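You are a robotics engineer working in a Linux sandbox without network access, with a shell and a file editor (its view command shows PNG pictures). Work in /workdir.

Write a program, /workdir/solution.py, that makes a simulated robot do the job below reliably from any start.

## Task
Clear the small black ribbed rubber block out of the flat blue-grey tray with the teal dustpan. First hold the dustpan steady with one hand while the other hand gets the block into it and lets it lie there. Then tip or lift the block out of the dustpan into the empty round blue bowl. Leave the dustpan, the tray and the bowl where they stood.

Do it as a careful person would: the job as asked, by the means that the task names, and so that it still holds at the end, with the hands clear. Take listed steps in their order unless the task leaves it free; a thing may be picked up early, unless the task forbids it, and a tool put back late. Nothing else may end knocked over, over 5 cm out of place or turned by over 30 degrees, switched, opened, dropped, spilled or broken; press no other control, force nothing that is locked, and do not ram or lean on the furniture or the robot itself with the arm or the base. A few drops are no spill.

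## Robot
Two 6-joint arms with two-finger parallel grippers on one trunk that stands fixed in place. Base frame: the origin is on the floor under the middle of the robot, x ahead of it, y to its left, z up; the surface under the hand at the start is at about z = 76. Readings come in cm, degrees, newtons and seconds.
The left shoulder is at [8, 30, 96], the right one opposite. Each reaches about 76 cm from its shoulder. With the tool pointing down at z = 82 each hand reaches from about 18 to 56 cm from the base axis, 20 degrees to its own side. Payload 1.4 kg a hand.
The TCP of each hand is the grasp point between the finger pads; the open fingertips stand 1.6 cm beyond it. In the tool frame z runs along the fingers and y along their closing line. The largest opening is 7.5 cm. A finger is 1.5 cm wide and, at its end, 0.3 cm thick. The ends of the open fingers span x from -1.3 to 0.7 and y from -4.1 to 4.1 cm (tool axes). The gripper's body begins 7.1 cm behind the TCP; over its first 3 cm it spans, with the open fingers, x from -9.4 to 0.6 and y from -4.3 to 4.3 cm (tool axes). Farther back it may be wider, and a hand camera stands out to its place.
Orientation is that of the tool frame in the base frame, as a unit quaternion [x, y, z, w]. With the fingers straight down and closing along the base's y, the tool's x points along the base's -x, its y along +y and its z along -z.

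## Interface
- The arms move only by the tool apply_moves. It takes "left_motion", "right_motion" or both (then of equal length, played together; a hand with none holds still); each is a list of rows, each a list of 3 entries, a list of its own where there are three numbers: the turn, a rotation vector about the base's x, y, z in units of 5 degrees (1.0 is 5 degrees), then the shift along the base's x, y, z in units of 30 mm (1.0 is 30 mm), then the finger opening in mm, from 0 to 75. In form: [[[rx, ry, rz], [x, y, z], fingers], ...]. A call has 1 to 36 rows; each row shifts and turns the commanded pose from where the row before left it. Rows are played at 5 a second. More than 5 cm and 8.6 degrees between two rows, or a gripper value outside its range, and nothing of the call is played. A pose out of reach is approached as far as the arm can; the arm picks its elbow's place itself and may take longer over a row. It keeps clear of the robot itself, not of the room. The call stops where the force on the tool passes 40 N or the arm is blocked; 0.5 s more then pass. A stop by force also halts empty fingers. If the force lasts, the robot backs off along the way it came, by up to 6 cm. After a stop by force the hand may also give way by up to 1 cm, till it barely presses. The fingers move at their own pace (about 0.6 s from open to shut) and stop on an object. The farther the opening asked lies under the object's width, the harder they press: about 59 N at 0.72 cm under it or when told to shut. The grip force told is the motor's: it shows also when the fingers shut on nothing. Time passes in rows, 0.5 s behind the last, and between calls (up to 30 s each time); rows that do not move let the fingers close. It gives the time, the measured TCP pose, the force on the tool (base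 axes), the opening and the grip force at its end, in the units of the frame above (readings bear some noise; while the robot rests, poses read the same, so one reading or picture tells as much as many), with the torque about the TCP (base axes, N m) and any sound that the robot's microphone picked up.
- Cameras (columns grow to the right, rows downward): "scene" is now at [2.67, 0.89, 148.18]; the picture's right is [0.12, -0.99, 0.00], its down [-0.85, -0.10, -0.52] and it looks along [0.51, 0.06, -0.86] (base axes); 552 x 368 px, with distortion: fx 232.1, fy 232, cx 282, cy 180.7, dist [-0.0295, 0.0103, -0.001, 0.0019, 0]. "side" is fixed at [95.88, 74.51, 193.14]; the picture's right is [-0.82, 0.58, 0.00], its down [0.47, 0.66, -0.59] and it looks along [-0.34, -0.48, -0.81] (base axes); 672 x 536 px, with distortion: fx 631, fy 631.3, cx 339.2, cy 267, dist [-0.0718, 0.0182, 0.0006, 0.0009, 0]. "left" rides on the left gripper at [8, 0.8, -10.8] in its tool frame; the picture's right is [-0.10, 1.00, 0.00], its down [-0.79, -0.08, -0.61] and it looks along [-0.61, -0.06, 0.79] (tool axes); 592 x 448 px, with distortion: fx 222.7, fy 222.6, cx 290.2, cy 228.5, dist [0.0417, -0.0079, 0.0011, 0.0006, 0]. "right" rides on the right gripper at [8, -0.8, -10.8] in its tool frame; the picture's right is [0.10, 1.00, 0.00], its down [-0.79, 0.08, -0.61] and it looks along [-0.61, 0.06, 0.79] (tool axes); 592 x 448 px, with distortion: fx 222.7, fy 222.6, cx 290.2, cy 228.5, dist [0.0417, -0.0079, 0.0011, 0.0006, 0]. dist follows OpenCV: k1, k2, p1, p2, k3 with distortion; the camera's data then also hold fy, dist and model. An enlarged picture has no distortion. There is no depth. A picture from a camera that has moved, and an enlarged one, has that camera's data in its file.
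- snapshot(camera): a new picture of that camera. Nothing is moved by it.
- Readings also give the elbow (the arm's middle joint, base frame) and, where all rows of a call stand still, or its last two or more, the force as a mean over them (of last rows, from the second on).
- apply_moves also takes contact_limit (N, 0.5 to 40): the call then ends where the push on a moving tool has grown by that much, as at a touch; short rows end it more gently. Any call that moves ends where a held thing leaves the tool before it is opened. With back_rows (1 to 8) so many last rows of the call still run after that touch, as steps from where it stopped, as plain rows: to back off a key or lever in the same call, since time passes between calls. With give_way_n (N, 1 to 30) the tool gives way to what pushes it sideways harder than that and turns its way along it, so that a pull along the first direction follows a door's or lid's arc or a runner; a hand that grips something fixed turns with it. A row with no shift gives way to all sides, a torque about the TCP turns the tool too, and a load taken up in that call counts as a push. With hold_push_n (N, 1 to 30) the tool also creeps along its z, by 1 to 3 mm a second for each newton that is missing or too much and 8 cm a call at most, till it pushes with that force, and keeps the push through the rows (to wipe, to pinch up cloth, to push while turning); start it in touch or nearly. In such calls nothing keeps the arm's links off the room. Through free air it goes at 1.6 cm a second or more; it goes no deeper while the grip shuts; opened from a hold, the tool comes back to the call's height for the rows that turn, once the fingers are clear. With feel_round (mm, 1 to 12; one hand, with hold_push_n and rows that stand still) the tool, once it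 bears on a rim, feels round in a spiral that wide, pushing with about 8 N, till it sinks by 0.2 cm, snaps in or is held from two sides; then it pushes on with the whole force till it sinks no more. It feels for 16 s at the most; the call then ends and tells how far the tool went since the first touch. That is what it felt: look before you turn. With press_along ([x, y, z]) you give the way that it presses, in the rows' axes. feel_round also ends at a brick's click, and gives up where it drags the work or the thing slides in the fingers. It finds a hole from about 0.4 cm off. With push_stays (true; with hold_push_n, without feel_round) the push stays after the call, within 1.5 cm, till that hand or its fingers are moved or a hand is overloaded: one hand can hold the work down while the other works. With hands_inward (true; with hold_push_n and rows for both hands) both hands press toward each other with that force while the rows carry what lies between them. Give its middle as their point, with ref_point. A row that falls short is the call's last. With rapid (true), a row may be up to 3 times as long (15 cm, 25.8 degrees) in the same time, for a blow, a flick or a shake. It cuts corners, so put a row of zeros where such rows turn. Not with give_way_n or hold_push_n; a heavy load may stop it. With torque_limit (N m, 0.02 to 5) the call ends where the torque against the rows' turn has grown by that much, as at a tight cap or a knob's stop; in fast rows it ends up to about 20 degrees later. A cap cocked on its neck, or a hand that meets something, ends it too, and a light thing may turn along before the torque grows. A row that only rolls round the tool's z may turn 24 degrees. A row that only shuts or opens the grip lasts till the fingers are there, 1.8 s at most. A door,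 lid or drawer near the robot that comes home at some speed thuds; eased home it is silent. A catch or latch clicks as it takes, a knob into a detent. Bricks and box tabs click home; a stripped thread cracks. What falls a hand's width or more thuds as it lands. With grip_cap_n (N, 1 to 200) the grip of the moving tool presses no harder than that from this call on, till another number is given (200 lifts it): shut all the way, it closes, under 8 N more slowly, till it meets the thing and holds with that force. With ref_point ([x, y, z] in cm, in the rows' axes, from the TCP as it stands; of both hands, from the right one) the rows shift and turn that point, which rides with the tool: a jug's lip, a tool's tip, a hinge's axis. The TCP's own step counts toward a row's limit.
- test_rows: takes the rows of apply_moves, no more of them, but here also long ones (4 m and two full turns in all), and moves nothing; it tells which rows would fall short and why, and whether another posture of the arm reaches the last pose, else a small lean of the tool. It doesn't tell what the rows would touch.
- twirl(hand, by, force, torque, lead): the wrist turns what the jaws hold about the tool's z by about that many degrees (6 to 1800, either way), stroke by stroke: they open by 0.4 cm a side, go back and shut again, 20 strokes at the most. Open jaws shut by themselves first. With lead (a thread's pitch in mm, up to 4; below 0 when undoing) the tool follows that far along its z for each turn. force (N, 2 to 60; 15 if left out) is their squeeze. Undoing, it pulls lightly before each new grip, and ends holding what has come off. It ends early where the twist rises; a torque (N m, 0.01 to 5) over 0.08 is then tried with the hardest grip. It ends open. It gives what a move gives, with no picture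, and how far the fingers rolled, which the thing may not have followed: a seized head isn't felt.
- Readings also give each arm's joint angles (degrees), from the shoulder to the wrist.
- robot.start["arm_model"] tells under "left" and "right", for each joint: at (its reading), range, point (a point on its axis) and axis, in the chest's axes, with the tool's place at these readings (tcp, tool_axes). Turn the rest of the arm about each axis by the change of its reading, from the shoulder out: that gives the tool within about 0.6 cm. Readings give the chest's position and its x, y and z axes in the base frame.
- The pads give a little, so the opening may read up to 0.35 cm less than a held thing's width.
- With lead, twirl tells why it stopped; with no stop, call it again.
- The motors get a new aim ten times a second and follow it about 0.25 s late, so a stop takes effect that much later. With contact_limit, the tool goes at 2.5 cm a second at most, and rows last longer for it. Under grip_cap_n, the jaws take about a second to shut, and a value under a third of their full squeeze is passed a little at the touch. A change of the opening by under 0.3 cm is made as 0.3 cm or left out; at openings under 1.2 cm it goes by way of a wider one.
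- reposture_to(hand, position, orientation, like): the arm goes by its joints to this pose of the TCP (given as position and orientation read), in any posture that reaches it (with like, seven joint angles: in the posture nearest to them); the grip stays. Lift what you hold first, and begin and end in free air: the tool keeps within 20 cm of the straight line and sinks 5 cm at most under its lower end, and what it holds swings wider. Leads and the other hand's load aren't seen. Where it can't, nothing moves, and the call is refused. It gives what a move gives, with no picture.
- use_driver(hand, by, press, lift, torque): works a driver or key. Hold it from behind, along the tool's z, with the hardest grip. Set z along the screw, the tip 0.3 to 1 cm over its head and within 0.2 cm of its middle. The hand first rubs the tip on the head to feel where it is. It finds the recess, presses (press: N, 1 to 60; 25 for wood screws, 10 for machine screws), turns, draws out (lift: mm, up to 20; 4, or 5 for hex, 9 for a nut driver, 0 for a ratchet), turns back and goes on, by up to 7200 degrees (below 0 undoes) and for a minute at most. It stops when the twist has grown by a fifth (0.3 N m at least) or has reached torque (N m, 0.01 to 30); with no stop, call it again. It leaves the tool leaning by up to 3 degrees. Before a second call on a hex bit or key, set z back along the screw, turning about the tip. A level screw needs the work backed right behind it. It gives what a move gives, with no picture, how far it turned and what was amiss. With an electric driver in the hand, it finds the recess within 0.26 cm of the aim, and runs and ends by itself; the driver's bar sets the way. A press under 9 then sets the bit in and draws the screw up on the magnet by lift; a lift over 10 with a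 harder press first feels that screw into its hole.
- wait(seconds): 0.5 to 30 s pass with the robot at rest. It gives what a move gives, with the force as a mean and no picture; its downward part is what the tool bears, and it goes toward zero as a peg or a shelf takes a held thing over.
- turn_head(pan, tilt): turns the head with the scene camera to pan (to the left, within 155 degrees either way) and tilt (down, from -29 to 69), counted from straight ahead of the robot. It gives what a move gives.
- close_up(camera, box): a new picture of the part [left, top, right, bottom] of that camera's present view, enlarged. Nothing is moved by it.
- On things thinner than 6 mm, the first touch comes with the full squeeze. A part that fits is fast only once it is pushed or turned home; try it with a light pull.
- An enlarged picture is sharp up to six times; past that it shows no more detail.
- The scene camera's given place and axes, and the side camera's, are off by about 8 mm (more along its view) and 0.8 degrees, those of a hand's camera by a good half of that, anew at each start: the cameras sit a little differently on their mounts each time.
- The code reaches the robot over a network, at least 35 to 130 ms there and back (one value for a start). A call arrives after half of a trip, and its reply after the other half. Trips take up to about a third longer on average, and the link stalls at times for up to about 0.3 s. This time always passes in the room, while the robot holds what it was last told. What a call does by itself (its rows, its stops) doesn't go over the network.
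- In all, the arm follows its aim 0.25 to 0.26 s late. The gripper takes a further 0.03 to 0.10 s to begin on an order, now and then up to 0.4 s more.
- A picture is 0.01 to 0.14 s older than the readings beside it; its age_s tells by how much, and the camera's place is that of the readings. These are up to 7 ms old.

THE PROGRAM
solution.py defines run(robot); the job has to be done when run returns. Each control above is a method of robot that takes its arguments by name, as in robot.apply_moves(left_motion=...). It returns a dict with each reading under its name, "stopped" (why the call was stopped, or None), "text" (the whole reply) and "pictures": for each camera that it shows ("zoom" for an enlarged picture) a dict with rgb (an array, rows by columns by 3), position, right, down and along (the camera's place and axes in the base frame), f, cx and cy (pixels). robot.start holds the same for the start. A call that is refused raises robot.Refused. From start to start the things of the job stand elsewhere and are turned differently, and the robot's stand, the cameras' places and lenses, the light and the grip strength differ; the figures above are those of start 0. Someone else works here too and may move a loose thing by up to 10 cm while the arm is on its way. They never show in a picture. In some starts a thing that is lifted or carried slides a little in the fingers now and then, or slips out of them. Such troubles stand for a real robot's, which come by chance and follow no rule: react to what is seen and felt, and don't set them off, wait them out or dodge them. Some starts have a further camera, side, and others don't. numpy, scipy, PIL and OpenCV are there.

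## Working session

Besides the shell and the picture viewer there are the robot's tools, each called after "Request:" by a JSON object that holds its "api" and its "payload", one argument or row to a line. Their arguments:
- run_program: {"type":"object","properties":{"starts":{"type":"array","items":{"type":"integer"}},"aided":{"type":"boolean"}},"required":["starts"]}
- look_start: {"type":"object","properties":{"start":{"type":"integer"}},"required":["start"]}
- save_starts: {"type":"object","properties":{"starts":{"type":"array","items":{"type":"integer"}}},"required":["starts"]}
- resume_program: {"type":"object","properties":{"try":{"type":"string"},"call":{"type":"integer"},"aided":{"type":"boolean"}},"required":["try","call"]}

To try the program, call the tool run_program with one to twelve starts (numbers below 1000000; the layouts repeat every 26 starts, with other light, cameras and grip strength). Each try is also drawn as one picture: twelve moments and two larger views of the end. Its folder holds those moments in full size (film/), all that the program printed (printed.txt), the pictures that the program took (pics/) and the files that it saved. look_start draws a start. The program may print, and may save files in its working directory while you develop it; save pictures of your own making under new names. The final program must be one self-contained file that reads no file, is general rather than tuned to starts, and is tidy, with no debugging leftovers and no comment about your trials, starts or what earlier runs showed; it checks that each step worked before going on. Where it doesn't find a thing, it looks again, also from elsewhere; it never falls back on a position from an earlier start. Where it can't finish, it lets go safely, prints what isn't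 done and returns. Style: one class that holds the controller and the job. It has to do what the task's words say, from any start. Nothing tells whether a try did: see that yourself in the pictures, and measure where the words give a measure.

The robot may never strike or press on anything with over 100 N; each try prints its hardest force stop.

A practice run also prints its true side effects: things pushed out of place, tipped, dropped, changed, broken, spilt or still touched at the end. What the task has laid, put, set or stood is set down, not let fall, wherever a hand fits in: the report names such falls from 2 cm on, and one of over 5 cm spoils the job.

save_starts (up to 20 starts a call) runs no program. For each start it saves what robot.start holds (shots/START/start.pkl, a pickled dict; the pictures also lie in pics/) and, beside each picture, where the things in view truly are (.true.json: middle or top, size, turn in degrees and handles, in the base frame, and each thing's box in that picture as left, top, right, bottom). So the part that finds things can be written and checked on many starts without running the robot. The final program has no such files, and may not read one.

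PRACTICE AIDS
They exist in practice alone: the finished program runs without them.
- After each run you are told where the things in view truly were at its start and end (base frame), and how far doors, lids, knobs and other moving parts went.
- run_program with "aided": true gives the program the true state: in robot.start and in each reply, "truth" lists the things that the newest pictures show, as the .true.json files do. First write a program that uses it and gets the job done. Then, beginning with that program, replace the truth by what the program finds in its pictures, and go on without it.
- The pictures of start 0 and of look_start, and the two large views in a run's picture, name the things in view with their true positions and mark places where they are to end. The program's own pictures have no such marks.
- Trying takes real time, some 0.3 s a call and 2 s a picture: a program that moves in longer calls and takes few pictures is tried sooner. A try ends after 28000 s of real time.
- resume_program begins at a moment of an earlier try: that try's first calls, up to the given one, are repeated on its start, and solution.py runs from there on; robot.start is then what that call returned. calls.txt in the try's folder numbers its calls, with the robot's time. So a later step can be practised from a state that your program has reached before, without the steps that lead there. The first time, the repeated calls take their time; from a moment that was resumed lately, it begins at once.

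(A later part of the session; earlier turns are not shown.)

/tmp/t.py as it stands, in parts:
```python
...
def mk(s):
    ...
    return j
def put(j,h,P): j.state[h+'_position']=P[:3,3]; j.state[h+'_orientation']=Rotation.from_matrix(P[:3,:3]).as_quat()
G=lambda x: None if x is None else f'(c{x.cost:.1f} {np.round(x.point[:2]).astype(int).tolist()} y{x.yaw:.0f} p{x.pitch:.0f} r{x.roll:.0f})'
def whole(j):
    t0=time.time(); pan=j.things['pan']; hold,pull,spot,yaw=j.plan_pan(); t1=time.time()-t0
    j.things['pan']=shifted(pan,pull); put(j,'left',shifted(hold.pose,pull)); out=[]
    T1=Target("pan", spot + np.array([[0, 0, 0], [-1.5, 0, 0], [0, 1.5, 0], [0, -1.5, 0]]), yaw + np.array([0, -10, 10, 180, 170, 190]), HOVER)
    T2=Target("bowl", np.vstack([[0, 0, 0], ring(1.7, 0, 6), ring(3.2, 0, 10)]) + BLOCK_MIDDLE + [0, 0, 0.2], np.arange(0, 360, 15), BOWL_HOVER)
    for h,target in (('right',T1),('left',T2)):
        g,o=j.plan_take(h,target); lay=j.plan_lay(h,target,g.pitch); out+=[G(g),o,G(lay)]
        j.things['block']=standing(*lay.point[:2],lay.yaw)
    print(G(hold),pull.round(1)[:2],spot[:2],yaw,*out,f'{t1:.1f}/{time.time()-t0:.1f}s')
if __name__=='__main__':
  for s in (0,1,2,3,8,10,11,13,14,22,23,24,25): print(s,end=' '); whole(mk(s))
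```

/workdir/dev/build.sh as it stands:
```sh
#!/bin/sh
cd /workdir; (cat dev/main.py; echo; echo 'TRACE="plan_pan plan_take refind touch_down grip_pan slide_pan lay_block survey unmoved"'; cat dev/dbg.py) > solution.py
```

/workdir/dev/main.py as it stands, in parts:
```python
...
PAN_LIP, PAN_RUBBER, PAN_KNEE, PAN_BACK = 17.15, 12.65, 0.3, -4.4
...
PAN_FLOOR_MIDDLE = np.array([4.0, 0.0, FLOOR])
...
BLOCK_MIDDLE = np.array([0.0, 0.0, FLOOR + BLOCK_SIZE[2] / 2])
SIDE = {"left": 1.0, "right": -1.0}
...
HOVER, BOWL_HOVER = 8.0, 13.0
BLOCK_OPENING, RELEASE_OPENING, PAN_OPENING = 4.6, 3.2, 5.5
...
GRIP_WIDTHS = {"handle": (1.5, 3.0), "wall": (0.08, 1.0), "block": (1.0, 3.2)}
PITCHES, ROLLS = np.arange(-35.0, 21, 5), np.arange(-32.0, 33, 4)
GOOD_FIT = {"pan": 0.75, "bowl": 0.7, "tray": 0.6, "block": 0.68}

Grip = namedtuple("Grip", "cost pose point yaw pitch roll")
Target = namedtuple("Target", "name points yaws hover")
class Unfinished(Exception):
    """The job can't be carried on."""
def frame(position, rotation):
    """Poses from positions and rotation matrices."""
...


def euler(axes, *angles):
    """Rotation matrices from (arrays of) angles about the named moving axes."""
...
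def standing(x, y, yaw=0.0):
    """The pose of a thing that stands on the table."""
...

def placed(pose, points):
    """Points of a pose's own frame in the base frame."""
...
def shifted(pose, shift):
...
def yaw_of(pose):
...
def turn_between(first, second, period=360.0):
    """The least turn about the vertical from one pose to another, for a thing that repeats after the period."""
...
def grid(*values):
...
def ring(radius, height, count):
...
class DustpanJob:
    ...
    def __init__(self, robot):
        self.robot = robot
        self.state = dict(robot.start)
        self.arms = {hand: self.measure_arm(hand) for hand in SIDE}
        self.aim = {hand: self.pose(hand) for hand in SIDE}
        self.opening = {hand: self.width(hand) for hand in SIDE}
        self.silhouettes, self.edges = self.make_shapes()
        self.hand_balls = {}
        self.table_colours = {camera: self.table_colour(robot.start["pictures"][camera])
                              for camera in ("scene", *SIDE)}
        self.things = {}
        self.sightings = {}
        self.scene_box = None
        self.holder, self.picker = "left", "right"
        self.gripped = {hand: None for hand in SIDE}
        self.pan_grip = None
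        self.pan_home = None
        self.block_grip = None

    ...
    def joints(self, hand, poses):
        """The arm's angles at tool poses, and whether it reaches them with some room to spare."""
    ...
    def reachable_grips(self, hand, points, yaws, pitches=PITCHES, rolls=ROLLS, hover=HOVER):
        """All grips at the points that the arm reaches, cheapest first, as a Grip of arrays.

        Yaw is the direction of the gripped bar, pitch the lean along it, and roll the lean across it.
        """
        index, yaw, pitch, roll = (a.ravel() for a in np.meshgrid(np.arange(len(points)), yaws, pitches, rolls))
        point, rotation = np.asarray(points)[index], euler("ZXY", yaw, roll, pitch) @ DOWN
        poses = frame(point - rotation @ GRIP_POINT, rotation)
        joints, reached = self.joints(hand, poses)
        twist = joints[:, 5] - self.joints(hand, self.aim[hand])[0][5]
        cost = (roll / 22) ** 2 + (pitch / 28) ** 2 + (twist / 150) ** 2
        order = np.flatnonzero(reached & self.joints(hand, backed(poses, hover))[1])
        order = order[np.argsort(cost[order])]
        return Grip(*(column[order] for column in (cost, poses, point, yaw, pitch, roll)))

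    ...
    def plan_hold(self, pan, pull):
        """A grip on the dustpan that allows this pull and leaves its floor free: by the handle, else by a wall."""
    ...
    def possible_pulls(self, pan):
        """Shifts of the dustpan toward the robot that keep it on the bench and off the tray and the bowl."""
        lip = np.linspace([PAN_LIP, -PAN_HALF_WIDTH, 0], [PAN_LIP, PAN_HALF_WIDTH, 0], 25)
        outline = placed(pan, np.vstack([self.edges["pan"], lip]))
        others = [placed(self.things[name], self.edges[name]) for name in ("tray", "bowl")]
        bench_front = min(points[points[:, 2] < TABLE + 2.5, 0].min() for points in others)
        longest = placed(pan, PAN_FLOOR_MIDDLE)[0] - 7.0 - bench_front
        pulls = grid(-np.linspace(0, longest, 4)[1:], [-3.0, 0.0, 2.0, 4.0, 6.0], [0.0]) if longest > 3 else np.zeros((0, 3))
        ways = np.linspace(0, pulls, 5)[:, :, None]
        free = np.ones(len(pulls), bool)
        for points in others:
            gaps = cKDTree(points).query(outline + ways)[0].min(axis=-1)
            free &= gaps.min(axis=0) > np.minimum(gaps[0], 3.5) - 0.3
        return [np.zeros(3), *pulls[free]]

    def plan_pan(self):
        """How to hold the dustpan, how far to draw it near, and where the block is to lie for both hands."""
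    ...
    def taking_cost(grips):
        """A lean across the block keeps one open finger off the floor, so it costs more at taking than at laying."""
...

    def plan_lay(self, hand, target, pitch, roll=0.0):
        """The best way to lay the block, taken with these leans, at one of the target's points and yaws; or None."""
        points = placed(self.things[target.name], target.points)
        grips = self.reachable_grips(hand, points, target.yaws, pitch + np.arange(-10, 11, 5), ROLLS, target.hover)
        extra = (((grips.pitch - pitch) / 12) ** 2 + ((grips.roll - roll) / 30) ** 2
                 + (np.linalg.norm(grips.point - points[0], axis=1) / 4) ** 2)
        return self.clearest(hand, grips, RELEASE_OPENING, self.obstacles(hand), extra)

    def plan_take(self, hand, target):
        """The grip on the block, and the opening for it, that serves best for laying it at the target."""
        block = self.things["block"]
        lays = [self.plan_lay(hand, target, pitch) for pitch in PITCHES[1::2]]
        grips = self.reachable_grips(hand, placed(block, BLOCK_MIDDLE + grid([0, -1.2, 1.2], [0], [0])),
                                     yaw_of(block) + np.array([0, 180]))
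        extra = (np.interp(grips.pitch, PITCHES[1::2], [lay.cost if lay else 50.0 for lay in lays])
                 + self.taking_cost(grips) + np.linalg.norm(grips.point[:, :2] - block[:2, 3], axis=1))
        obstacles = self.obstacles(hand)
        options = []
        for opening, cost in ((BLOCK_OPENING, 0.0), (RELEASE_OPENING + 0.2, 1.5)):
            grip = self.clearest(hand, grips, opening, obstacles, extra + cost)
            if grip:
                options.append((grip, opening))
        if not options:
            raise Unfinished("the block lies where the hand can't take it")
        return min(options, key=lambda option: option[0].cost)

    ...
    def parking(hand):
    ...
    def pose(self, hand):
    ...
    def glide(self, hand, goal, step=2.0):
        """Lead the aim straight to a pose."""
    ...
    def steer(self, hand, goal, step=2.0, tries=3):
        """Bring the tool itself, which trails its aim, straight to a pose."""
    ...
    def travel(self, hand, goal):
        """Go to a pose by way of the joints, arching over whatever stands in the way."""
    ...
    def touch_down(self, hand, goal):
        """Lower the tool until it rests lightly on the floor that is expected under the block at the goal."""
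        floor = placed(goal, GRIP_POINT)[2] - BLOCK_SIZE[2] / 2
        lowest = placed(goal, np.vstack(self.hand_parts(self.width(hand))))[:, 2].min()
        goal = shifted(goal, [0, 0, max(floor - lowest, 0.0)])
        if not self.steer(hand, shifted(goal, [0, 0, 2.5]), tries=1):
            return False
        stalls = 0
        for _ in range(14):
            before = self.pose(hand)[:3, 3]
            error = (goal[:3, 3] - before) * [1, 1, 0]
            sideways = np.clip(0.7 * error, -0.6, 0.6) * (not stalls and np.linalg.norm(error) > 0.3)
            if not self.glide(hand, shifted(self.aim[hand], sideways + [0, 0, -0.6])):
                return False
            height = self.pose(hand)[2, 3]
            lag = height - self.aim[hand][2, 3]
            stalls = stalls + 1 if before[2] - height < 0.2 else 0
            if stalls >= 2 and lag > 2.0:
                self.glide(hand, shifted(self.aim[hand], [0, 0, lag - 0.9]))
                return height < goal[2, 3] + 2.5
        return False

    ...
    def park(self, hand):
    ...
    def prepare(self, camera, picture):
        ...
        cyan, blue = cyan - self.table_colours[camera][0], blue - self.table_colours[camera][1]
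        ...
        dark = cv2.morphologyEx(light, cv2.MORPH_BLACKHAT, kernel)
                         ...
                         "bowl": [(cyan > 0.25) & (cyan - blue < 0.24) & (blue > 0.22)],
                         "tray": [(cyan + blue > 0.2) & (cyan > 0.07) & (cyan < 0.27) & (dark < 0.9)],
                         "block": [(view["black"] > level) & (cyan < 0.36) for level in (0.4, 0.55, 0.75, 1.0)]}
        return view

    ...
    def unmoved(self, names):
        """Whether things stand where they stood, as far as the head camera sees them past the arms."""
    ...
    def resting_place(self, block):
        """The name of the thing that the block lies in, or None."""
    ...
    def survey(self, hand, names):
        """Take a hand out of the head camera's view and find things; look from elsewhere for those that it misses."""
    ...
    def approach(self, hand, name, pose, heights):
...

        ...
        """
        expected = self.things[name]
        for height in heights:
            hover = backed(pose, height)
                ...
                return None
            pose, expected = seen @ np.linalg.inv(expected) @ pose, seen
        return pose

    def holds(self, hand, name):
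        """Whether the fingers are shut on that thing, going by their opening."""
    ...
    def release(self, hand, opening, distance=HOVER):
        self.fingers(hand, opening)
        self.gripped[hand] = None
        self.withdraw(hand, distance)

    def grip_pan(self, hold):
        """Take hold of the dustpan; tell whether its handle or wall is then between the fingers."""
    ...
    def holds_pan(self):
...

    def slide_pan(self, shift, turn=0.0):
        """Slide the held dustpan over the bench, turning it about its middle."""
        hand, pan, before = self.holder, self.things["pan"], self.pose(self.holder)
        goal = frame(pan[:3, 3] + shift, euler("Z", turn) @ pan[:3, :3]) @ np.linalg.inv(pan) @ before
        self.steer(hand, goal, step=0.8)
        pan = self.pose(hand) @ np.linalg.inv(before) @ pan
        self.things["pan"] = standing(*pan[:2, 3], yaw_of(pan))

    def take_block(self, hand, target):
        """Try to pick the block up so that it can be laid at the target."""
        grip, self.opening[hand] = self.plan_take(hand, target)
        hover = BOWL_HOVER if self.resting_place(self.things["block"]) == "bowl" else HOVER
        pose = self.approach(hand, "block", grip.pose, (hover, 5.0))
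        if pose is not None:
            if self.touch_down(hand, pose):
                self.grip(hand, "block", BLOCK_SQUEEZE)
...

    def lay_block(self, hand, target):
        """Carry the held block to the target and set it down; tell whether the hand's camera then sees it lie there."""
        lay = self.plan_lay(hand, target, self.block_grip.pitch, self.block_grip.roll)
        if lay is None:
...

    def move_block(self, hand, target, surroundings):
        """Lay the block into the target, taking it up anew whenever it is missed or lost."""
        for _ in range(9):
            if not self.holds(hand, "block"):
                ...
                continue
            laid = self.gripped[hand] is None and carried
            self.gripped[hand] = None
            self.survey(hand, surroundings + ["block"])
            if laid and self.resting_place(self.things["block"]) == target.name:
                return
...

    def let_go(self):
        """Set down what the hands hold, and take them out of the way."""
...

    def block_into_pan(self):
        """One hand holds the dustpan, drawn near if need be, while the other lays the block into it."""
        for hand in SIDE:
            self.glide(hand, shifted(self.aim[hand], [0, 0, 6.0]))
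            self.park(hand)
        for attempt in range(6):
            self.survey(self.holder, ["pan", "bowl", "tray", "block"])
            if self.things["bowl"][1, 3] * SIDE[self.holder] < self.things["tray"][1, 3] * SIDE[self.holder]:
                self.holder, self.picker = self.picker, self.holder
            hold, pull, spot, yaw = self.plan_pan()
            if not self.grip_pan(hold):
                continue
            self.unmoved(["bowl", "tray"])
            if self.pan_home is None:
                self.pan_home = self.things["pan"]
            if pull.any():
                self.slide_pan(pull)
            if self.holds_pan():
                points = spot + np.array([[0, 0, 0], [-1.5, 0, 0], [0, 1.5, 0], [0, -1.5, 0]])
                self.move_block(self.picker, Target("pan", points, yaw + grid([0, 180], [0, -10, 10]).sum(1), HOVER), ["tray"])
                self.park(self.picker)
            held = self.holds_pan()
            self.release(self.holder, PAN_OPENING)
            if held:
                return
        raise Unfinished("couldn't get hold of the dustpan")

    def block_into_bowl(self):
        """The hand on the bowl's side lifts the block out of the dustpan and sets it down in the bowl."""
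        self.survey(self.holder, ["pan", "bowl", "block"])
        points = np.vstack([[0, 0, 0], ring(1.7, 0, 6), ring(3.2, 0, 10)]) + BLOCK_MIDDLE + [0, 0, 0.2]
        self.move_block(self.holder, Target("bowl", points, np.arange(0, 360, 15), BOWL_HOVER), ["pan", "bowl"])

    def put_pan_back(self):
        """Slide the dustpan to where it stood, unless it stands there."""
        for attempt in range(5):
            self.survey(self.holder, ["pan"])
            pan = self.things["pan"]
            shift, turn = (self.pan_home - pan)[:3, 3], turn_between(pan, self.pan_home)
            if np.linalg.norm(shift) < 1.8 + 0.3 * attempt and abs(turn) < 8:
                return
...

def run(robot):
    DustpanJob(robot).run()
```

View /tmp/o.png

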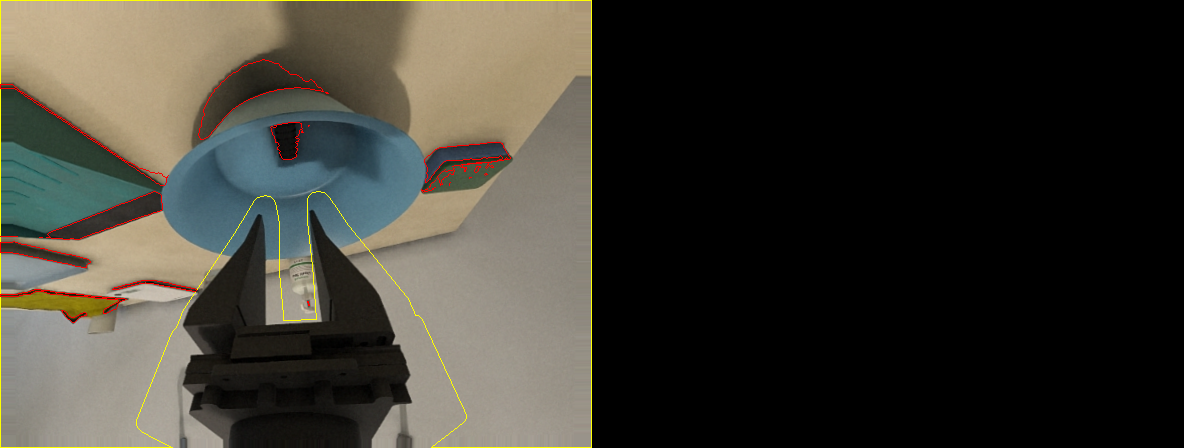

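```bash
cd /workdir && python - <<'E'
s=open('dev/main.py').read()
def rep(a,b,n=1):
    global s
    assert s.count(a)==n,(a,s.count(a))
    s=s.replace(a,b)
rep('"cost pose point yaw pitch roll"','"cost pose point yaw pitch roll twist"')
rep('''        self.sightings = {}
''','''        self.sightings = {}
        self.errors = {hand: np.zeros(3) for hand in SIDE}
''')
rep('''        joints, reached = self.joints(hand, poses)
        twist = joints[:, 5] - self.joints(hand, self.aim[hand])[0][5]
        cost = (roll / 22) ** 2 + (pitch / 28) ** 2 + (twist / 150) ** 2
''','''        joints, reached = self.joints(hand, shifted(poses, self.errors[hand]))
        stretch = np.maximum(50 - joints[:, 1] + joints[:, 2], 0)
        twist = joints[:, 5] - self.joints(hand, self.aim[hand])[0][5]
        cost = (roll / 22) ** 2 + (pitch / 28) ** 2 + (stretch / 12) ** 2 + (twist / 150) ** 2
''')
rep('(cost, poses, point, yaw, pitch, roll)))','(cost, poses, point, yaw, pitch, roll, twist)))')
rep('''        lays = [self.plan_lay(hand, target, pitch) for pitch in PITCHES[1::2]]
        grips = self.reachable_grips(hand, placed(block, BLOCK_MIDDLE + grid([0, -1.2, 1.2], [0], [0])),
                                     yaw_of(block) + np.array([0, 180]))
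        extra = (np.interp(grips.pitch, PITCHES[1::2], [lay.cost if lay else 50.0 for lay in lays])
                 + self.taking_cost(grips) + np.linalg.norm(grips.point[:, :2] - block[:2, 3], axis=1))
''','''        lays = [self.plan_lay(hand, target, pitch) for pitch in PITCHES[1::2]]
        cost, twist = np.transpose([(lay.cost, lay.twist) if lay else (50.0, 0.0) for lay in lays])
        grips = self.reachable_grips(hand, placed(block, BLOCK_MIDDLE + grid([0, -1.2, 1.2], [0], [0])),
                                     yaw_of(block) + np.array([0, 180]))
        extra = (np.interp(grips.pitch, PITCHES[1::2], cost)
                 + ((np.interp(grips.pitch, PITCHES[1::2], twist) - grips.twist) / 150) ** 2
                 + self.taking_cost(grips) + np.linalg.norm(grips.point[:, :2] - block[:2, 3], axis=1))
''')
rep('PITCHES, ROLLS = np.arange(-35.0, 21, 5)','PITCHES, ROLLS = np.arange(-45.0, 21, 5)')
rep('stalls >= 2 and lag > 2.0','stalls >= 2 and lag > 1.6')
rep('(cyan + blue > 0.2) & (cyan > 0.07)','(cyan + blue > 0.27) & (cyan > 0.07)')
rep('''            pose, expected = seen @ np.linalg.inv(expected) @ pose, seen
        return pose
''','''            pose, expected = seen @ np.linalg.inv(expected) @ pose, seen
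        self.errors[hand] = (pose - planned)[:3, 3]
        return pose
''')
rep('''        expected = self.things[name]
        for height in heights:''','''        planned, expected = pose, self.things[name]
        for height in heights:''')
rep('''            laid = self.gripped[hand] is None and carried
            self.gripped[hand] = None
            self.survey(hand, surroundings + ["block"])
            if laid and self.resting_place''','''            self.gripped[hand] = None
            self.survey(hand, surroundings + ["block"])
            if carried and self.resting_place''')
rep('for _ in range(9):','for _ in range(6):')
a=s.index('    def block_into_pan('); b=s.index('def run(robot):')
s=s[:a]+'''    def block_into_pan(self):
        """One hand holds the dustpan, drawn near if need be, while the other lays the block into it."""
        self.survey(self.holder, ["pan", "bowl", "tray", "block"])
        if (self.things["bowl"] - self.things["tray"])[1, 3] * SIDE[self.holder] < 0:
            self.holder, self.picker = self.picker, self.holder
        for _ in range(5):
            hold, pull, spot, yaw = self.plan_pan()
            held = False
            if self.grip_pan(hold):
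                if self.slide_pan(pull):
                    points = spot + np.array([[0, 0, 0], [-1.5, 0, 0], [0, 1.5, 0], [0, -1.5, 0]])
                    yaws = yaw + np.array([0, -10, 10, 180, 170, 190])
                    self.move_block(self.picker, Target("pan", points, yaws, HOVER), ["tray"])
                    self.park(self.picker)
                    held = self.holds_pan()
                self.release(self.holder, PAN_OPENING)
            self.survey(self.holder, ["pan", "bowl", "tray", "block"])
            if held and self.resting_place(self.things["block"]) == "pan":
                return
        raise Unfinished("the dustpan couldn't be held while the block was laid into it")

    def block_into_bowl(self):
        """The hand on the bowl's side lifts the block out of the dustpan and sets it down in the bowl."""
        points = np.vstack([[0, 0, 0], ring(1.7, 0, 6), ring(3.2, 0, 10)]) + BLOCK_MIDDLE + [0, 0, 0.2]
        self.move_block(self.holder, Target("bowl", points, np.arange(0, 360, 15), BOWL_HOVER), ["pan", "bowl"])

    def put_pan_back(self):
        """Slide the dustpan to where it stood, unless it stands there."""
        for attempt in range(5):
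            self.survey(self.holder, ["pan", "bowl", "tray"])
            pan = self.things["pan"]
            shift, turn = (self.pan_home - pan)[:3, 3], turn_between(pan, self.pan_home)
            if np.linalg.norm(shift) < 1.8 + 0.3 * attempt and abs(turn) < 8:
                return
            hold = self.plan_hold(pan, shift)
            if hold is None:
                break
            if self.grip_pan(hold):
                self.slide_pan(shift, turn)
                self.release(self.holder, PAN_OPENING)
        raise Unfinished("the dustpan couldn't be slid there")

    def attempt(self, step):
        """Carry out a step; where it can't be finished, let go and tell why."""
        try:
            step()
        except (Unfinished, self.robot.Refused) as reason:
            self.let_go()
            return str(reason)
        return None

    def run(self):
        for hand in SIDE:
            self.glide(hand, shifted(self.aim[hand], [0, 0, 6.0]))
            self.travel(hand, self.parking(hand))
        for _ in range(3):
            trouble = self.attempt(self.block_into_pan) or self.attempt(self.block_into_bowl)
            if not trouble:
                break
        else:
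            print(f"Not done: the block is not in the bowl: {trouble}.")
        trouble = self.pan_home is not None and self.attempt(self.put_pan_back)
        if trouble:
            print(f"Not done: the dustpan is not back where it stood: {trouble}.")


'''+s[b:]
a=s.index('    def slide_pan('); b=s.index('    def take_block(')
s=s[:a]+'''    def slide_pan(self, shift, turn=0.0):
        """Slide the held dustpan over the bench, turning it about its middle; tell whether it is then held there."""
        if not self.unmoved(["bowl", "tray"]):
            return False
        hand, pan, before = self.holder, self.things["pan"], self.pose(self.holder)
        if self.pan_home is None:
            self.pan_home = pan
        if shift.any():
            goal = frame(pan[:3, 3] + shift, euler("Z", turn) @ pan[:3, :3]) @ np.linalg.inv(pan) @ before
            self.steer(hand, goal, step=0.8)
            pan = self.pose(hand) @ np.linalg.inv(before) @ pan
            self.things["pan"] = standing(*pan[:2, 3], yaw_of(pan))
        return self.holds_pan()

'''+s[b:]
open('dev/main.py','w').write(s)
E
sed -i 's/^def put(j,h,P): /def put(j,h,P): j.aim[h]=P; /; s/p{x.pitch:.0f} r{x.roll:.0f})/p{x.pitch:.0f} r{x.roll:.0f} t{x.twist:.0f})/; s/lay=j.plan_lay(h,target,g.pitch);/put(j,h,backed(g.pose,8)); lay=j.plan_lay(h,target,g.pitch,g.roll); put(j,h,j.parking(h)); put(j,"left",j.parking("left"));/; s/for s in (0,1,2,3,8,10,11,13,14,22,23,24,25)/for s in range(26)/' /tmp/t.py; cp /tmp/t.py dev/t.py; python dev/t.py
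```

```text
0 (c3.3 [40, -3] y0 p-10 r4 t64) [-6.8  2. ] [ 6. -5.] 120 (c2.7 [49, -25] y-90 p0 r0 t-112) 4.6 (c1.7 [51, -8] y300 p5 r4 t11) (c5.0 [51, -8] y-60 p-30 r4 t0) 4.6 (c2.8 [55, 29] y330 p-25 r4 t-8) 6.1/8.7s
1 (c2.4 [35, -3] y0 p-15 r4 t69) [0. 0.] [ 4.5 -5. ] 100 (c3.4 [44, -25] y-90 p0 r0 t-112) 4.6 (c2.2 [52, -10] y280 p5 r0 t-6) (c6.9 [52, -10] y-80 p-40 r4 t-17) 4.6 (c3.6 [53, 30] y285 p-35 r0 t-40) 5.2/7.7s
2 (c5.1 [40, -8] y0 p-10 r-8 t67) [-6.8  6. ] [ 3.  -2.5] 20 (c2.3 [49, -30] y90 p-10 r0 t68) 4.6 (c2.0 [48, -6] y20 p-10 r16 t-97) (c3.4 [48, -6] y20 p-10 r-16 t79) 4.6 (c0.9 [51, 24] y60 p-5 r0 t7) 5.7/7.8s
3 (c3.6 [45, -8] y0 p-15 r-16 t64) [-10.2   0. ] [3.  2.5] 100 (c2.3 [54, -30] y-90 p15 r0 t-100) 4.6 (c0.8 [50, -6] y280 p20 r0 t-21) (c5.0 [50, -6] y-80 p-25 r4 t-20) 4.6 (c2.6 [52, 26] y300 p-25 r0 t-14) 4.0/5.9s
4 (c3.3 [40, -3] y0 p-10 r4 t64) [-6.8  2. ] [ 6. -5.] 120 (c2.7 [49, -25] y-90 p0 r0 t-112) 4.6 (c1.7 [51, -8] y300 p5 r4 t11) (c4.9 [51, -8] y-60 p-30 r4 t0) 4.6 (c2.8 [54, 28] y345 p-25 r4 t9) 5.8/8.4s
5 (c3.3 [40, -3] y0 p-10 r4 t64) [-6.8  2. ] [ 6. -5.] 120 (c2.7 [49, -25] y-90 p0 r0 t-112) 4.6 (c1.7 [51, -8] y300 p5 r4 t11) (c4.9 [51, -8] y-60 p-30 r4 t0) 4.6 (c2.8 [48, 32] y315 p-25 r0 t-27) 7.5/9.9s
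6 (c4.6 [48, -8] y0 p-25 r-12 t63) [-11.5   6. ] [ 3.  -2.5] 20 (c1.5 [54, -30] y90 p-10 r0 t68) 4.6 (c1.1 [49, -6] y30 p-10 r12 t-88) (c4.0 [49, -6] y30 p-10 r-16 t89) 4.6 (c0.9 [51, 26] y60 p-5 r0 t-6) 4.3/5.7s
7 (c3.3 [40, -3] y0 p-10 r4 t64) [-6.8  2. ] [ 6. -5.] 120 (c2.7 [49, -25] y-90 p0 r0 t-112) 4.6 (c1.7 [51, -8] y300 p5 r4 t11) (c4.9 [51, -8] y-60 p-30 r4 t0) 4.6 (c2.8 [51, 29] y315 p-25 r0 t-23) 5.6/7.8s
8 (c1.7 [50, -3] y0 p-30 r0 t57) [-11.4   4. ] [ 3.  -2.5] 20 (c3.8 [59, -25] y90 p-20 r-8 t66) 4.6 (c2.7 [54, -3] y20 p-20 r16 t-100) (c6.8 [54, -3] y20 p-25 r-12 t76) 4.6 (c2.7 [54, 26] y30 p-25 r-4 t-23) 2.4/4.4s
9 (c5.1 [40, -8] y0 p-10 r-8 t67) [-6.8  6. ] [ 3.  -2.5] 20 (c2.3 [49, -30] y90 p-10 r0 t68) 4.6 (c2.0 [48, -6] y30 p-10 r20 t-86) (c3.5 [48, -6] y30 p-5 r-16 t88) 4.6 (c0.7 [50, 22] y90 p0 r-4 t28) 6.5/8.8s
10 (c3.2 [45, -3] y0 p-15 r-4 t60) [-10.6   4. ] [ 3. -5.] 20 (c2.0 [54, -25] y90 p-10 r0 t62) 4.6 (c1.6 [50, -6] y10 p-10 r8 t-102) (c4.0 [50, -6] y10 p-15 r-16 t69) 4.6 (c1.4 [52, 27] y45 p-5 r0 t-2) 3.3/4.9s
11 (c2.7 [45, -4] y8 p-15 r-8 t68) [-10.2   2. ] [ 3. -5.] 80 (c2.2 [49, -30] y90 p-20 r0 t72) 4.6 (c1.5 [51, -6] y70 p-25 r8 t-54) (c5.8 [51, -6] y70 p10 r-12 t123) 4.6 (c0.9 [54, 26] y105 p5 r-4 t2) 4.3/5.8s
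12 (c5.7 [45, -8] y0 p-10 r-24 t63) [-12.2   6. ] [ 3.  -2.5] 20 (c1.0 [54, -30] y90 p-10 r0 t68) 4.6 (c0.7 [48, -6] y30 p-10 r4 t-89) (c3.4 [48, -6] y30 p-10 r-12 t89) 4.6 (c0.8 [51, 27] y75 p-5 r0 t6) 3.9/5.2s
13 (c2.4 [35, 2] y0 p-15 r4 t65) [0. 0.] [ 4.5 -5. ] 80 (c3.0 [44, -20] y90 p-25 r0 t59) 4.6 (c1.9 [52, -4] y70 p-30 r8 t-44) (c4.4 [52, -4] y250 p-15 r16 t-52) 4.6 (c1.4 [50, 36] y285 p-5 r0 t-5) 2.8/4.7s
14 (c5.1 [40, -8] y0 p-10 r-8 t67) [-6.8  6. ] [ 3.  -2.5] 20 (c2.3 [49, -30] y90 p-10 r0 t68) 4.6 (c2.0 [48, -6] y20 p-10 r16 t-97) (c5.1 [48, -6] y20 p-25 r-8 t82) 4.6 (c2.7 [59, 26] y15 p-25 r-4 t-45) 5.8/8.4s
15 (c3.3 [40, -3] y0 p-10 r4 t64) [-6.8  2. ] [ 6. -5.] 120 (c2.7 [49, -25] y-90 p0 r0 t-112) 4.6 (c1.7 [51, -8] y300 p5 r4 t11) (c4.8 [51, -8] y-60 p-30 r4 t0) 4.6 (c2.7 [52, 27] y330 p-25 r0 t-4) 4.2/6.9s
16 (c5.1 [40, -8] y0 p-10 r-8 t67) [-6.8  6. ] [ 3.  -2.5] 20 (c2.3 [49, -30] y90 p-10 r0 t68) 4.6 (c2.0 [48, -6] y30 p-10 r20 t-86) (c3.7 [48, -6] y30 p-5 r-16 t88) 4.6 (c0.7 [53, 23] y90 p0 r-4 t28) 6.2/8.2s
17 (c2.4 [35, -3] y0 p-15 r4 t70) [0. 0.] [ 4.5 -5. ] 100 (c3.4 [44, -25] y-90 p0 r0 t-112) 4.6 (c2.2 [52, -10] y280 p5 r0 t-6) (c6.8 [52, -10] y-80 p-35 r4 t-18) 4.6 (c3.7 [48, 27] y315 p-30 r0 t-0) 3.7/6.0s
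18 (c5.1 [40, -8] y0 p-10 r-8 t67) [-6.8  6. ] [ 3.  -2.5] 20 (c2.3 [49, -30] y90 p-10 r0 t68) 4.6 (c2.0 [48, -6] y30 p-10 r20 t-86) (c5.9 [48, -6] y30 p-15 r-12 t90) 4.6 (c3.0 [59, 20] y75 p-20 r-12 t17) 6.1/8.3s
19 (c3.3 [40, -3] y0 p-10 r4 t64) [-6.8  2. ] [ 6. -5.] 120 (c2.7 [49, -25] y-90 p0 r0 t-112) 4.6 (c1.7 [51, -8] y300 p5 r4 t11) (c4.9 [51, -8] y-60 p-30 r4 t0) 4.6 (c2.8 [47, 34] y330 p-25 r0 t-14) 7.1/9.3s
20 (c3.3 [40, -3] y0 p-10 r4 t64) [-6.8  2. ] [ 6. -5.] 120 (c2.7 [49, -25] y-90 p0 r0 t-112) 4.6 (c1.7 [51, -8] y300 p5 r4 t11) (c4.9 [51, -8] y-60 p-30 r4 t0) 4.6 (c2.8 [48, 31] y0 p-25 r0 t21) 6.8/9.1s
21 (c2.4 [45, -8] y0 p-20 r-12 t65) [-8.7  2. ] [4.5 2.5] 100 (c2.6 [54, -30] y-90 p10 r0 t-102) 4.6 (c1.4 [53, -5] y290 p10 r8 t-11) (c5.9 [53, -5] y-70 p-25 r8 t-13) 4.6 (c3.3 [47, 28] y315 p-20 r0 t-9) 2.8/4.7s
22 (c3.6 [45, -8] y0 p-15 r-16 t64) [-10.2   0. ] [3.  2.5] 100 (c2.3 [54, -30] y-90 p20 r4 t-98) 4.6 (c0.6 [50, -6] y280 p20 r0 t-25) (c5.3 [50, -6] y-80 p-30 r0 t-20) 4.6 (c2.8 [57, 23] y300 p-25 r0 t-9) 2.7/5.2s
23 (c3.3 [40, -3] y0 p-10 r4 t64) [-6.8  2. ] [ 6. -5.] 120 (c2.7 [49, -25] y-90 p0 r0 t-112) 4.6 (c1.7 [51, -8] y300 p5 r4 t11) (c4.9 [51, -8] y-60 p-30 r4 t0) 4.6 (c2.8 [60, 29] y345 p-25 r0 t8) 7.4/11.3s
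24 (c5.0 [58, 8] y8 p-40 r0 t50) [-13.8   4. ] [6.  2.5] 160 (c1.2 [54, -30] y-90 p-5 r0 t-108) 4.6 (c0.3 [49, -2] y330 p-5 r8 t29) (c2.7 [49, -2] y-30 p-20 r0 t28) 4.6 (c1.9 [54, 30] y15 p-10 r-4 t6) 1.0/2.9s
25 (c3.7 [45, -8] y0 p-15 r-16 t64) [-10.2   2. ] [3.  2.5] 100 (c2.0 [54, -30] y-90 p10 r0 t-102) 4.6 (c0.8 [50, -5] y280 p10 r4 t-22) (c5.2 [50, -5] y-80 p-30 r0 t-20) 4.6 (c2.9 [61, 24] y345 p-25 r0 t35) 4.0/7.2s
```

```bash
cd /workdir && python dev/vt.py tray runs/01[123]_*/shot_007.pkl; python dev/tt.py runs/012_start{3,8}/shot_0[0-5]*.pkl runs/013_start{6,17}/shot_0[0-4]*.pkl 2>&1 | grep tray
```

```text
runs/011_start2/shot_007.pkl (array([ 54.5, -35.4,  76. ]), 0) [55.0, -34.0, 77.1]
runs/012_start0/shot_007.pkl (array([ 53.2, -29.1,  76. ]), 180) [55.0, -29.0, 77.1]
runs/012_start24/shot_007.pkl (array([ 60.6, -34.3,  76. ]), 179) [60.0, -34.0, 77.1]
runs/012_start3/shot_007.pkl (array([ 60.8, -34.3,  76. ]), 0) [60.0, -34.0, 77.1]
runs/012_start8/shot_007.pkl (array([ 65. , -28.3,  76. ]), 0) [65.0, -29.0, 77.1]
runs/013_start11/shot_007.pkl (array([ 53.4, -34. ,  76. ]), 180) [55.0, -34.0, 77.1]
runs/013_start14/shot_007.pkl (array([ 53.9, -34.3,  76. ]), 0) [55.0, -34.0, 77.1]
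runs/013_start17/shot_007.pkl (array([ 48.3, -26.9,  76. ]), 0) [50.0, -29.0, 77.1]
runs/013_start6/shot_007.pkl (array([ 60.6, -33.3,  76. ]), 0) [60.0, -34.0, 77.1]
012_start3/shot_028.pkl right tray [ 60.6 -34.3  76.9] [-0. -2. -1.] 0.95 dz at block 0.6
012_start3/shot_030.pkl right tray [ 60.4 -34.4  76.8] [-0. -2. -1.] 0.94 dz at block 0.5
012_start8/shot_017.pkl right tray [ 65.9 -27.8  77.2] [-1. -4.  1.] 0.96 dz at block 0.9
012_start8/shot_019.pkl right tray [ 65.7 -28.   77.1] [ 0. -4.  1.] 0.96 dz at block 0.8
013_start6/shot_020.pkl right tray [ 60.1 -34.7  76.1] [179.   0.   1.] 0.97 dz at block 0.0
013_start6/shot_022.pkl right tray [ 60.  -34.9  76.1] [178.   0.   0.] 0.97 dz at block 0.1
013_start17/shot_018.pkl right tray [ 48.6 -33.3  78.2] [87. -1. -7.] 0.85 dz at block 2.1
013_start17/shot_020.pkl right tray [ 48.3 -33.4  78.5] [87. -0. -6.] 0.84 dz at block 2.3
```

```bash
cd /workdir && python - <<'E'
s=open('dev/main.py').read()
def rep(a,b,n=1):
    global s
    assert s.count(a)==n,(a,s.count(a))
    s=s.replace(a,b)
rep('''        stretch = np.maximum(50 - joints[:, 1] + joints[:, 2], 0)
        twist = joints[:, 5] - self.joints(hand, self.aim[hand])[0][5]
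        cost = (roll / 22) ** 2 + (pitch / 28) ** 2 + (stretch / 12) ** 2 + (twist / 150) ** 2
''','''        stretch, twist = np.maximum(48 - joints[:, 1] + joints[:, 2], 0), joints[:, 5]
        cost = (roll / 22) ** 2 + (pitch / 28) ** 2 + (stretch / 12) ** 2 + (twist / 150) ** 2
''')
rep('def plan_lay(self, hand, target, pitch, roll=0.0):','def plan_lay(self, hand, target, pitch, roll=0.0, twist=0.0):')
rep('taken with these leans, at one','taken at these angles, at one')
rep('''        extra = (((grips.pitch - pitch) / 12) ** 2 + ((grips.roll - roll) / 30) ** 2
''','''        extra = (((grips.pitch - pitch) / 12) ** 2 + ((grips.roll - roll) / 30) ** 2 + ((grips.twist - twist) / 150) ** 2
''')
rep('self.block_grip.pitch, self.block_grip.roll)','self.block_grip.pitch, self.block_grip.roll, self.block_grip.twist)')
rep('''        longest = placed(pan, PAN_FLOOR_MIDDLE)[0] - 7.0 - bench_front
        pulls = grid(-np.linspace(0, longest, 4)[1:], [-3.0, 0.0, 2.0, 4.0, 6.0], [0.0]) if longest > 3 else np.zeros((0, 3))
''','''        longest = max(placed(pan, PAN_FLOOR_MIDDLE)[0] - 7.0 - bench_front, 0.0)
        pulls = grid(np.linspace(0, -longest, min(int(longest / 3) + 1, 4)), [-3.0, 0.0, 2.0, 4.0, 6.0], [0.0])
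''')
rep('return [np.zeros(3), *pulls[free]]','return pulls[free]')
rep('Shifts of the dustpan toward the robot that keep','Shifts of the dustpan, aside and toward the robot, that keep')
open('dev/main.py','w').write(s)
E
sed -i 's/g.pitch,g.roll)/g.pitch,g.roll,g.twist)/; s/for s in range(26)/for s in (0,1,2,3,6,8,10,11,12,13,14,17,18,21,22,23,24,25)/' dev/t.py; python dev/t.py > /tmp/plans.txt &
cat > dev/tm.py <<'E'
import sys; sys.path.insert(0,'dev')
from t import *
rng=np.random.default_rng(int(sys.argv[1]))
def foot(j,n,P): 
    p=placed(P,j.edges[n]); 
    if n=='pan': p=np.vstack([p,placed(P,np.linspace([PAN_LIP,-12,0],[PAN_LIP,12,0],25))])
    return p
n=0
while n<int(sys.argv[2]):
    s=int(rng.integers(26)); j=mk(s); name=rng.choice(['pan','bowl','block','tray'],p=[.4,.35,.15,.1]); a=rng.uniform(0,2*np.pi); d=rng.uniform(5,10)*np.array([np.cos(a),np.sin(a),0]); dy=rng.uniform(-15,15)
    P=j.things[name]; P=standing(*(P[:3,3]+d)[:2],yaw_of(P)+(dy if name!='tray' else 0)); front=j.things['tray'][0,3]-18
    if name=='block':
        r=(np.linalg.inv(j.things['tray'])@P)[:2,3]
        if abs(r[0])>13.5 or abs(r[1])>7.5: continue
    else:
        p=foot(j,name,P)
        if min(cKDTree(foot(j,o,j.things[o])).query(p)[0].min() for o in('pan','bowl','tray') if o!=name)<0.9 or p[p[:,2]<77.5+2*(name!='pan'),0].min()<front: continue
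        if name=='tray': j.things['block']=shifted(j.things['block'],d)
    j.things[name]=P; n+=1; print(s,name,d.round()[:2],P[:2,3].round(),end=' ')
    try: whole(j)
    except Exception as e: print('FAIL',repr(e))
E
python dev/tm.py 1 40 > /tmp/moved.txt; wait; cat /tmp/plans.txt; grep -c . /tmp/moved.txt; grep FAIL /tmp/moved.txt; grep "(c[0-9][0-9]\|(c[89]" /tmp/moved.txt
```

```text
0 (c3.1 [40, -3] y0 p-10 r4 t44) [-6.8  2. ] [ 6. -5.] 120 (c2.4 [49, -25] y-90 p0 r0 t-91) 4.6 (c1.8 [51, -8] y300 p5 r4 t-80) (c4.7 [51, -8] y-60 p-30 r4 t-20) 4.6 (c2.8 [54, 27] y15 p-25 r0 t18) 7.8/10.5s
1 (c2.3 [35, -3] y0 p-15 r4 t49) [0. 0.] [ 4.5 -5. ] 100 (c3.4 [44, -25] y-90 p0 r0 t-91) 4.6 (c2.6 [52, -10] y280 p5 r0 t-98) (c6.5 [52, -10] y-80 p-35 r4 t-39) 4.6 (c3.5 [52, 29] y345 p-25 r0 t-13) 7.4/10.7s
2 (c4.9 [40, -8] y0 p-10 r-4 t46) [-6.8  6. ] [ 6. -5.] 100 (c1.8 [49, -30] y-90 p0 r0 t-85) 4.6 (c1.0 [51, -8] y280 p0 r0 t-101) (c5.2 [51, -8] y-80 p-30 r8 t-40) 4.6 (c2.9 [48, 24] y345 p-25 r0 t-7) 9.5/11.7s
3 (c3.8 [48, -8] y0 p-30 r-8 t42) [-10.2   6. ] [ 3.  -2.5] 20 (c1.7 [54, -30] y-90 p-10 r0 t-89) 4.6 (c1.2 [50, -6] y20 p-10 r12 t-6) (c4.3 [50, -6] y20 p-15 r-16 t58) 4.6 (c1.6 [55, 23] y0 p-10 r-4 t8) 5.9/7.8s
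6 (c4.5 [48, -8] y0 p-25 r-12 t42) [-11.5   6. ] [ 3.  -2.5] 20 (c1.5 [54, -30] y-90 p-10 r0 t-89) 4.6 (c1.0 [49, -6] y20 p-10 r12 t-7) (c3.1 [49, -6] y20 p-10 r-16 t58) 4.6 (c1.0 [51, 26] y30 p-5 r0 t33) 5.7/7.5s
8 (c1.6 [50, -3] y0 p-30 r0 t36) [-11.4   4. ] [ 3.  -2.5] 20 (c3.6 [59, -25] y90 p-20 r-8 t87) 4.6 (c2.6 [54, -3] y20 p-20 r16 t-10) (c6.3 [54, -3] y20 p-30 r-8 t55) 4.6 (c2.9 [54, 26] y30 p-25 r-4 t35) 3.1/6.2s
10 (c3.0 [45, -3] y0 p-15 r0 t40) [-10.6   4. ] [ 4.5 -5. ] 80 (c2.4 [54, -25] y90 p-20 r0 t86) 4.6 (c1.5 [51, -6] y70 p-25 r8 t42) (c3.6 [51, -6] y70 p5 r-12 t103) 4.6 (c0.9 [53, 25] y75 p0 r-4 t76) 5.0/6.7s
11 (c2.6 [45, -4] y8 p-15 r-4 t48) [-10.2   4. ] [ 3. -5.] 100 (c3.2 [49, -30] y-90 p0 r0 t-85) 4.6 (c2.5 [51, -4] y290 p0 r4 t-95) (c4.5 [51, -4] y-70 p-25 r4 t-32) 4.6 (c2.6 [50, 30] y345 p-25 r0 t-15) 5.7/8.3s
12 (c5.6 [45, -8] y0 p-10 r-24 t42) [-12.2   6. ] [ 3.  -2.5] 20 (c1.1 [54, -30] y90 p-10 r0 t89) 4.6 (c0.7 [48, -6] y30 p-10 r4 t1) (c2.8 [48, -6] y30 p-10 r-12 t69) 4.6 (c0.9 [51, 27] y30 p-5 r0 t32) 5.0/6.5s
13 (c2.3 [35, 2] y0 p-15 r4 t44) [0. 0.] [ 4.5 -5. ] 100 (c3.7 [44, -20] y90 p-25 r0 t80) 4.6 (c2.3 [52, -4] y90 p-30 r4 t63) (c4.6 [52, -4] y270 p-25 r8 t-53) 4.6 (c2.7 [46, 37] y345 p-25 r4 t-25) 4.4/6.9s
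14 (c4.8 [40, -8] y0 p-10 r-4 t46) [-6.8  6. ] [ 6. -5.] 100 (c1.8 [49, -30] y-90 p0 r0 t-85) 4.6 (c1.0 [51, -8] y280 p0 r0 t-101) (c5.1 [51, -8] y-80 p-30 r8 t-40) 4.6 (c2.8 [59, 28] y330 p-25 r0 t-27) 9.3/11.9s
17 (c2.3 [35, -3] y0 p-15 r4 t49) [0. 0.] [ 4.5 -5. ] 100 (c3.4 [44, -25] y-90 p0 r0 t-91) 4.6 (c2.6 [52, -10] y280 p5 r0 t-98) (c6.6 [52, -10] y-80 p-35 r4 t-39) 4.6 (c3.8 [48, 27] y315 p-30 r0 t-42) 5.3/8.3s
18 (c4.9 [40, -8] y0 p-10 r-4 t46) [-6.8  6. ] [ 6. -5.] 100 (c1.8 [49, -30] y-90 p0 r0 t-85) 4.6 (c1.0 [51, -8] y280 p0 r0 t-101) (c5.2 [51, -8] y-80 p-30 r8 t-40) 4.6 (c2.8 [58, 25] y315 p-25 r0 t-39) 8.7/10.8s
21 (c2.3 [45, -8] y0 p-20 r-8 t44) [-8.7  6. ] [ 4.5 -2.5] 20 (c2.2 [54, -30] y-90 p-10 r0 t-89) 4.6 (c1.7 [53, -6] y10 p-15 r16 t-16) (c5.6 [53, -6] y10 p-30 r-8 t48) 4.6 (c2.9 [47, 25] y30 p-25 r0 t38) 4.2/6.0s
22 (c3.7 [45, -8] y0 p-15 r-12 t43) [-10.2   4. ] [3. 0.] 20 (c2.5 [54, -30] y-90 p-10 r0 t-89) 4.6 (c2.0 [50, -6] y20 p-10 r20 t-6) (c5.2 [50, -6] y20 p-20 r-12 t59) 4.6 (c3.0 [55, 20] y30 p-20 r-12 t41) 3.4/6.0s
23 (c3.2 [40, -3] y0 p-10 r4 t44) [-6.8  2. ] [ 6. -5.] 120 (c2.4 [49, -25] y-90 p0 r0 t-91) 4.6 (c1.8 [51, -8] y300 p5 r4 t-80) (c4.7 [51, -8] y-60 p-30 r4 t-20) 4.6 (c2.8 [60, 29] y345 p-25 r0 t-14) 7.4/9.8s
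24 (c4.9 [58, 8] y8 p-40 r0 t29) [-13.8   4. ] [6.  2.5] 140 (c1.0 [54, -30] y-90 p0 r0 t-85) 4.6 (c0.5 [49, -2] y320 p0 r8 t-68) (c2.4 [49, -2] y-40 p-20 r0 t-3) 4.6 (c1.9 [54, 30] y15 p-10 r-4 t13) 0.7/2.2s
25 (c3.8 [48, -8] y0 p-30 r-8 t42) [-10.2   6. ] [3.  2.5] 100 (c2.7 [54, -30] y-90 p20 r0 t-78) 4.6 (c1.4 [50, 0] y280 p20 r0 t-105) (c3.8 [50, 0] y-80 p-20 r0 t-46) 4.6 (c2.8 [61, 24] y345 p-25 r0 t-9) 3.2/5.5s
40
12 tray [6. 8.] [ 66. -26.] FAIL Unfinished("the block lies where the hand can't take it")
3 pan [-1.  6.] [56. -2.] (c1.6 [44, 0] y-6 p-30 r0 t33) [-4.4  0. ] [ 4.5 -5. ] 0 (c2.0 [54, -30] y-90 p-15 r0 t-91) 4.6 (c1.3 [55, -8] y10 p-20 r4 t-13) (c8.0 [55, -8] y10 p-30 r-20 t50) 4.6 (c3.2 [50, 23] y15 p-25 r0 t24) 2.4/4.0s
22 pan [ 4. -6.] [ 61. -14.] (c10.6 [58, -2] y14 p-45 r0 t43) [-13.8   0. ] [3. 0.] 160 (c0.9 [54, -30] y-90 p0 r0 t-85) 4.6 (c0.6 [50, -15] y350 p0 r8 t-25) (c7.1 [50, -15] y-10 p-35 r-16 t37) 4.6 (c3.6 [55, 20] y15 p-25 r-4 t26) 0.8/3.2s
14 pan [-4. -7.] [ 49. -15.] (c1.7 [37, -13] y-10 p-25 r0 t44) [0. 2.] [4.5 2.5] 160 (c7.3 [49, -30] y-90 p0 r0 t-85) 4.6 (c6.9 [53, -11] y350 p0 r32 t-23) (c8.3 [52, -11] y-10 p-30 r-16 t34) 4.6 (c3.0 [59, 26] y15 p-25 r-4 t20) 1.1/3.6s
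0 tray [4. 6.] [ 59. -23.] (c1.7 [40, -3] y0 p-30 r0 t45) [0. 2.] [ 4.5 -2.5] 80 (c3.8 [53, -19] y90 p-30 r0 t82) 4.6 (c2.2 [57, -5] y70 p-35 r0 t43) (c10.2 [57, -5] y250 p-30 r20 t-79) 4.6 (c3.2 [55, 29] y330 p-25 r4 t-29) 1.2/3.1s
```

```bash
cd /workdir; sh dev/build.sh; python -c "import ast;ast.parse(open('solution.py').read())"
```

```text
(no output)
```

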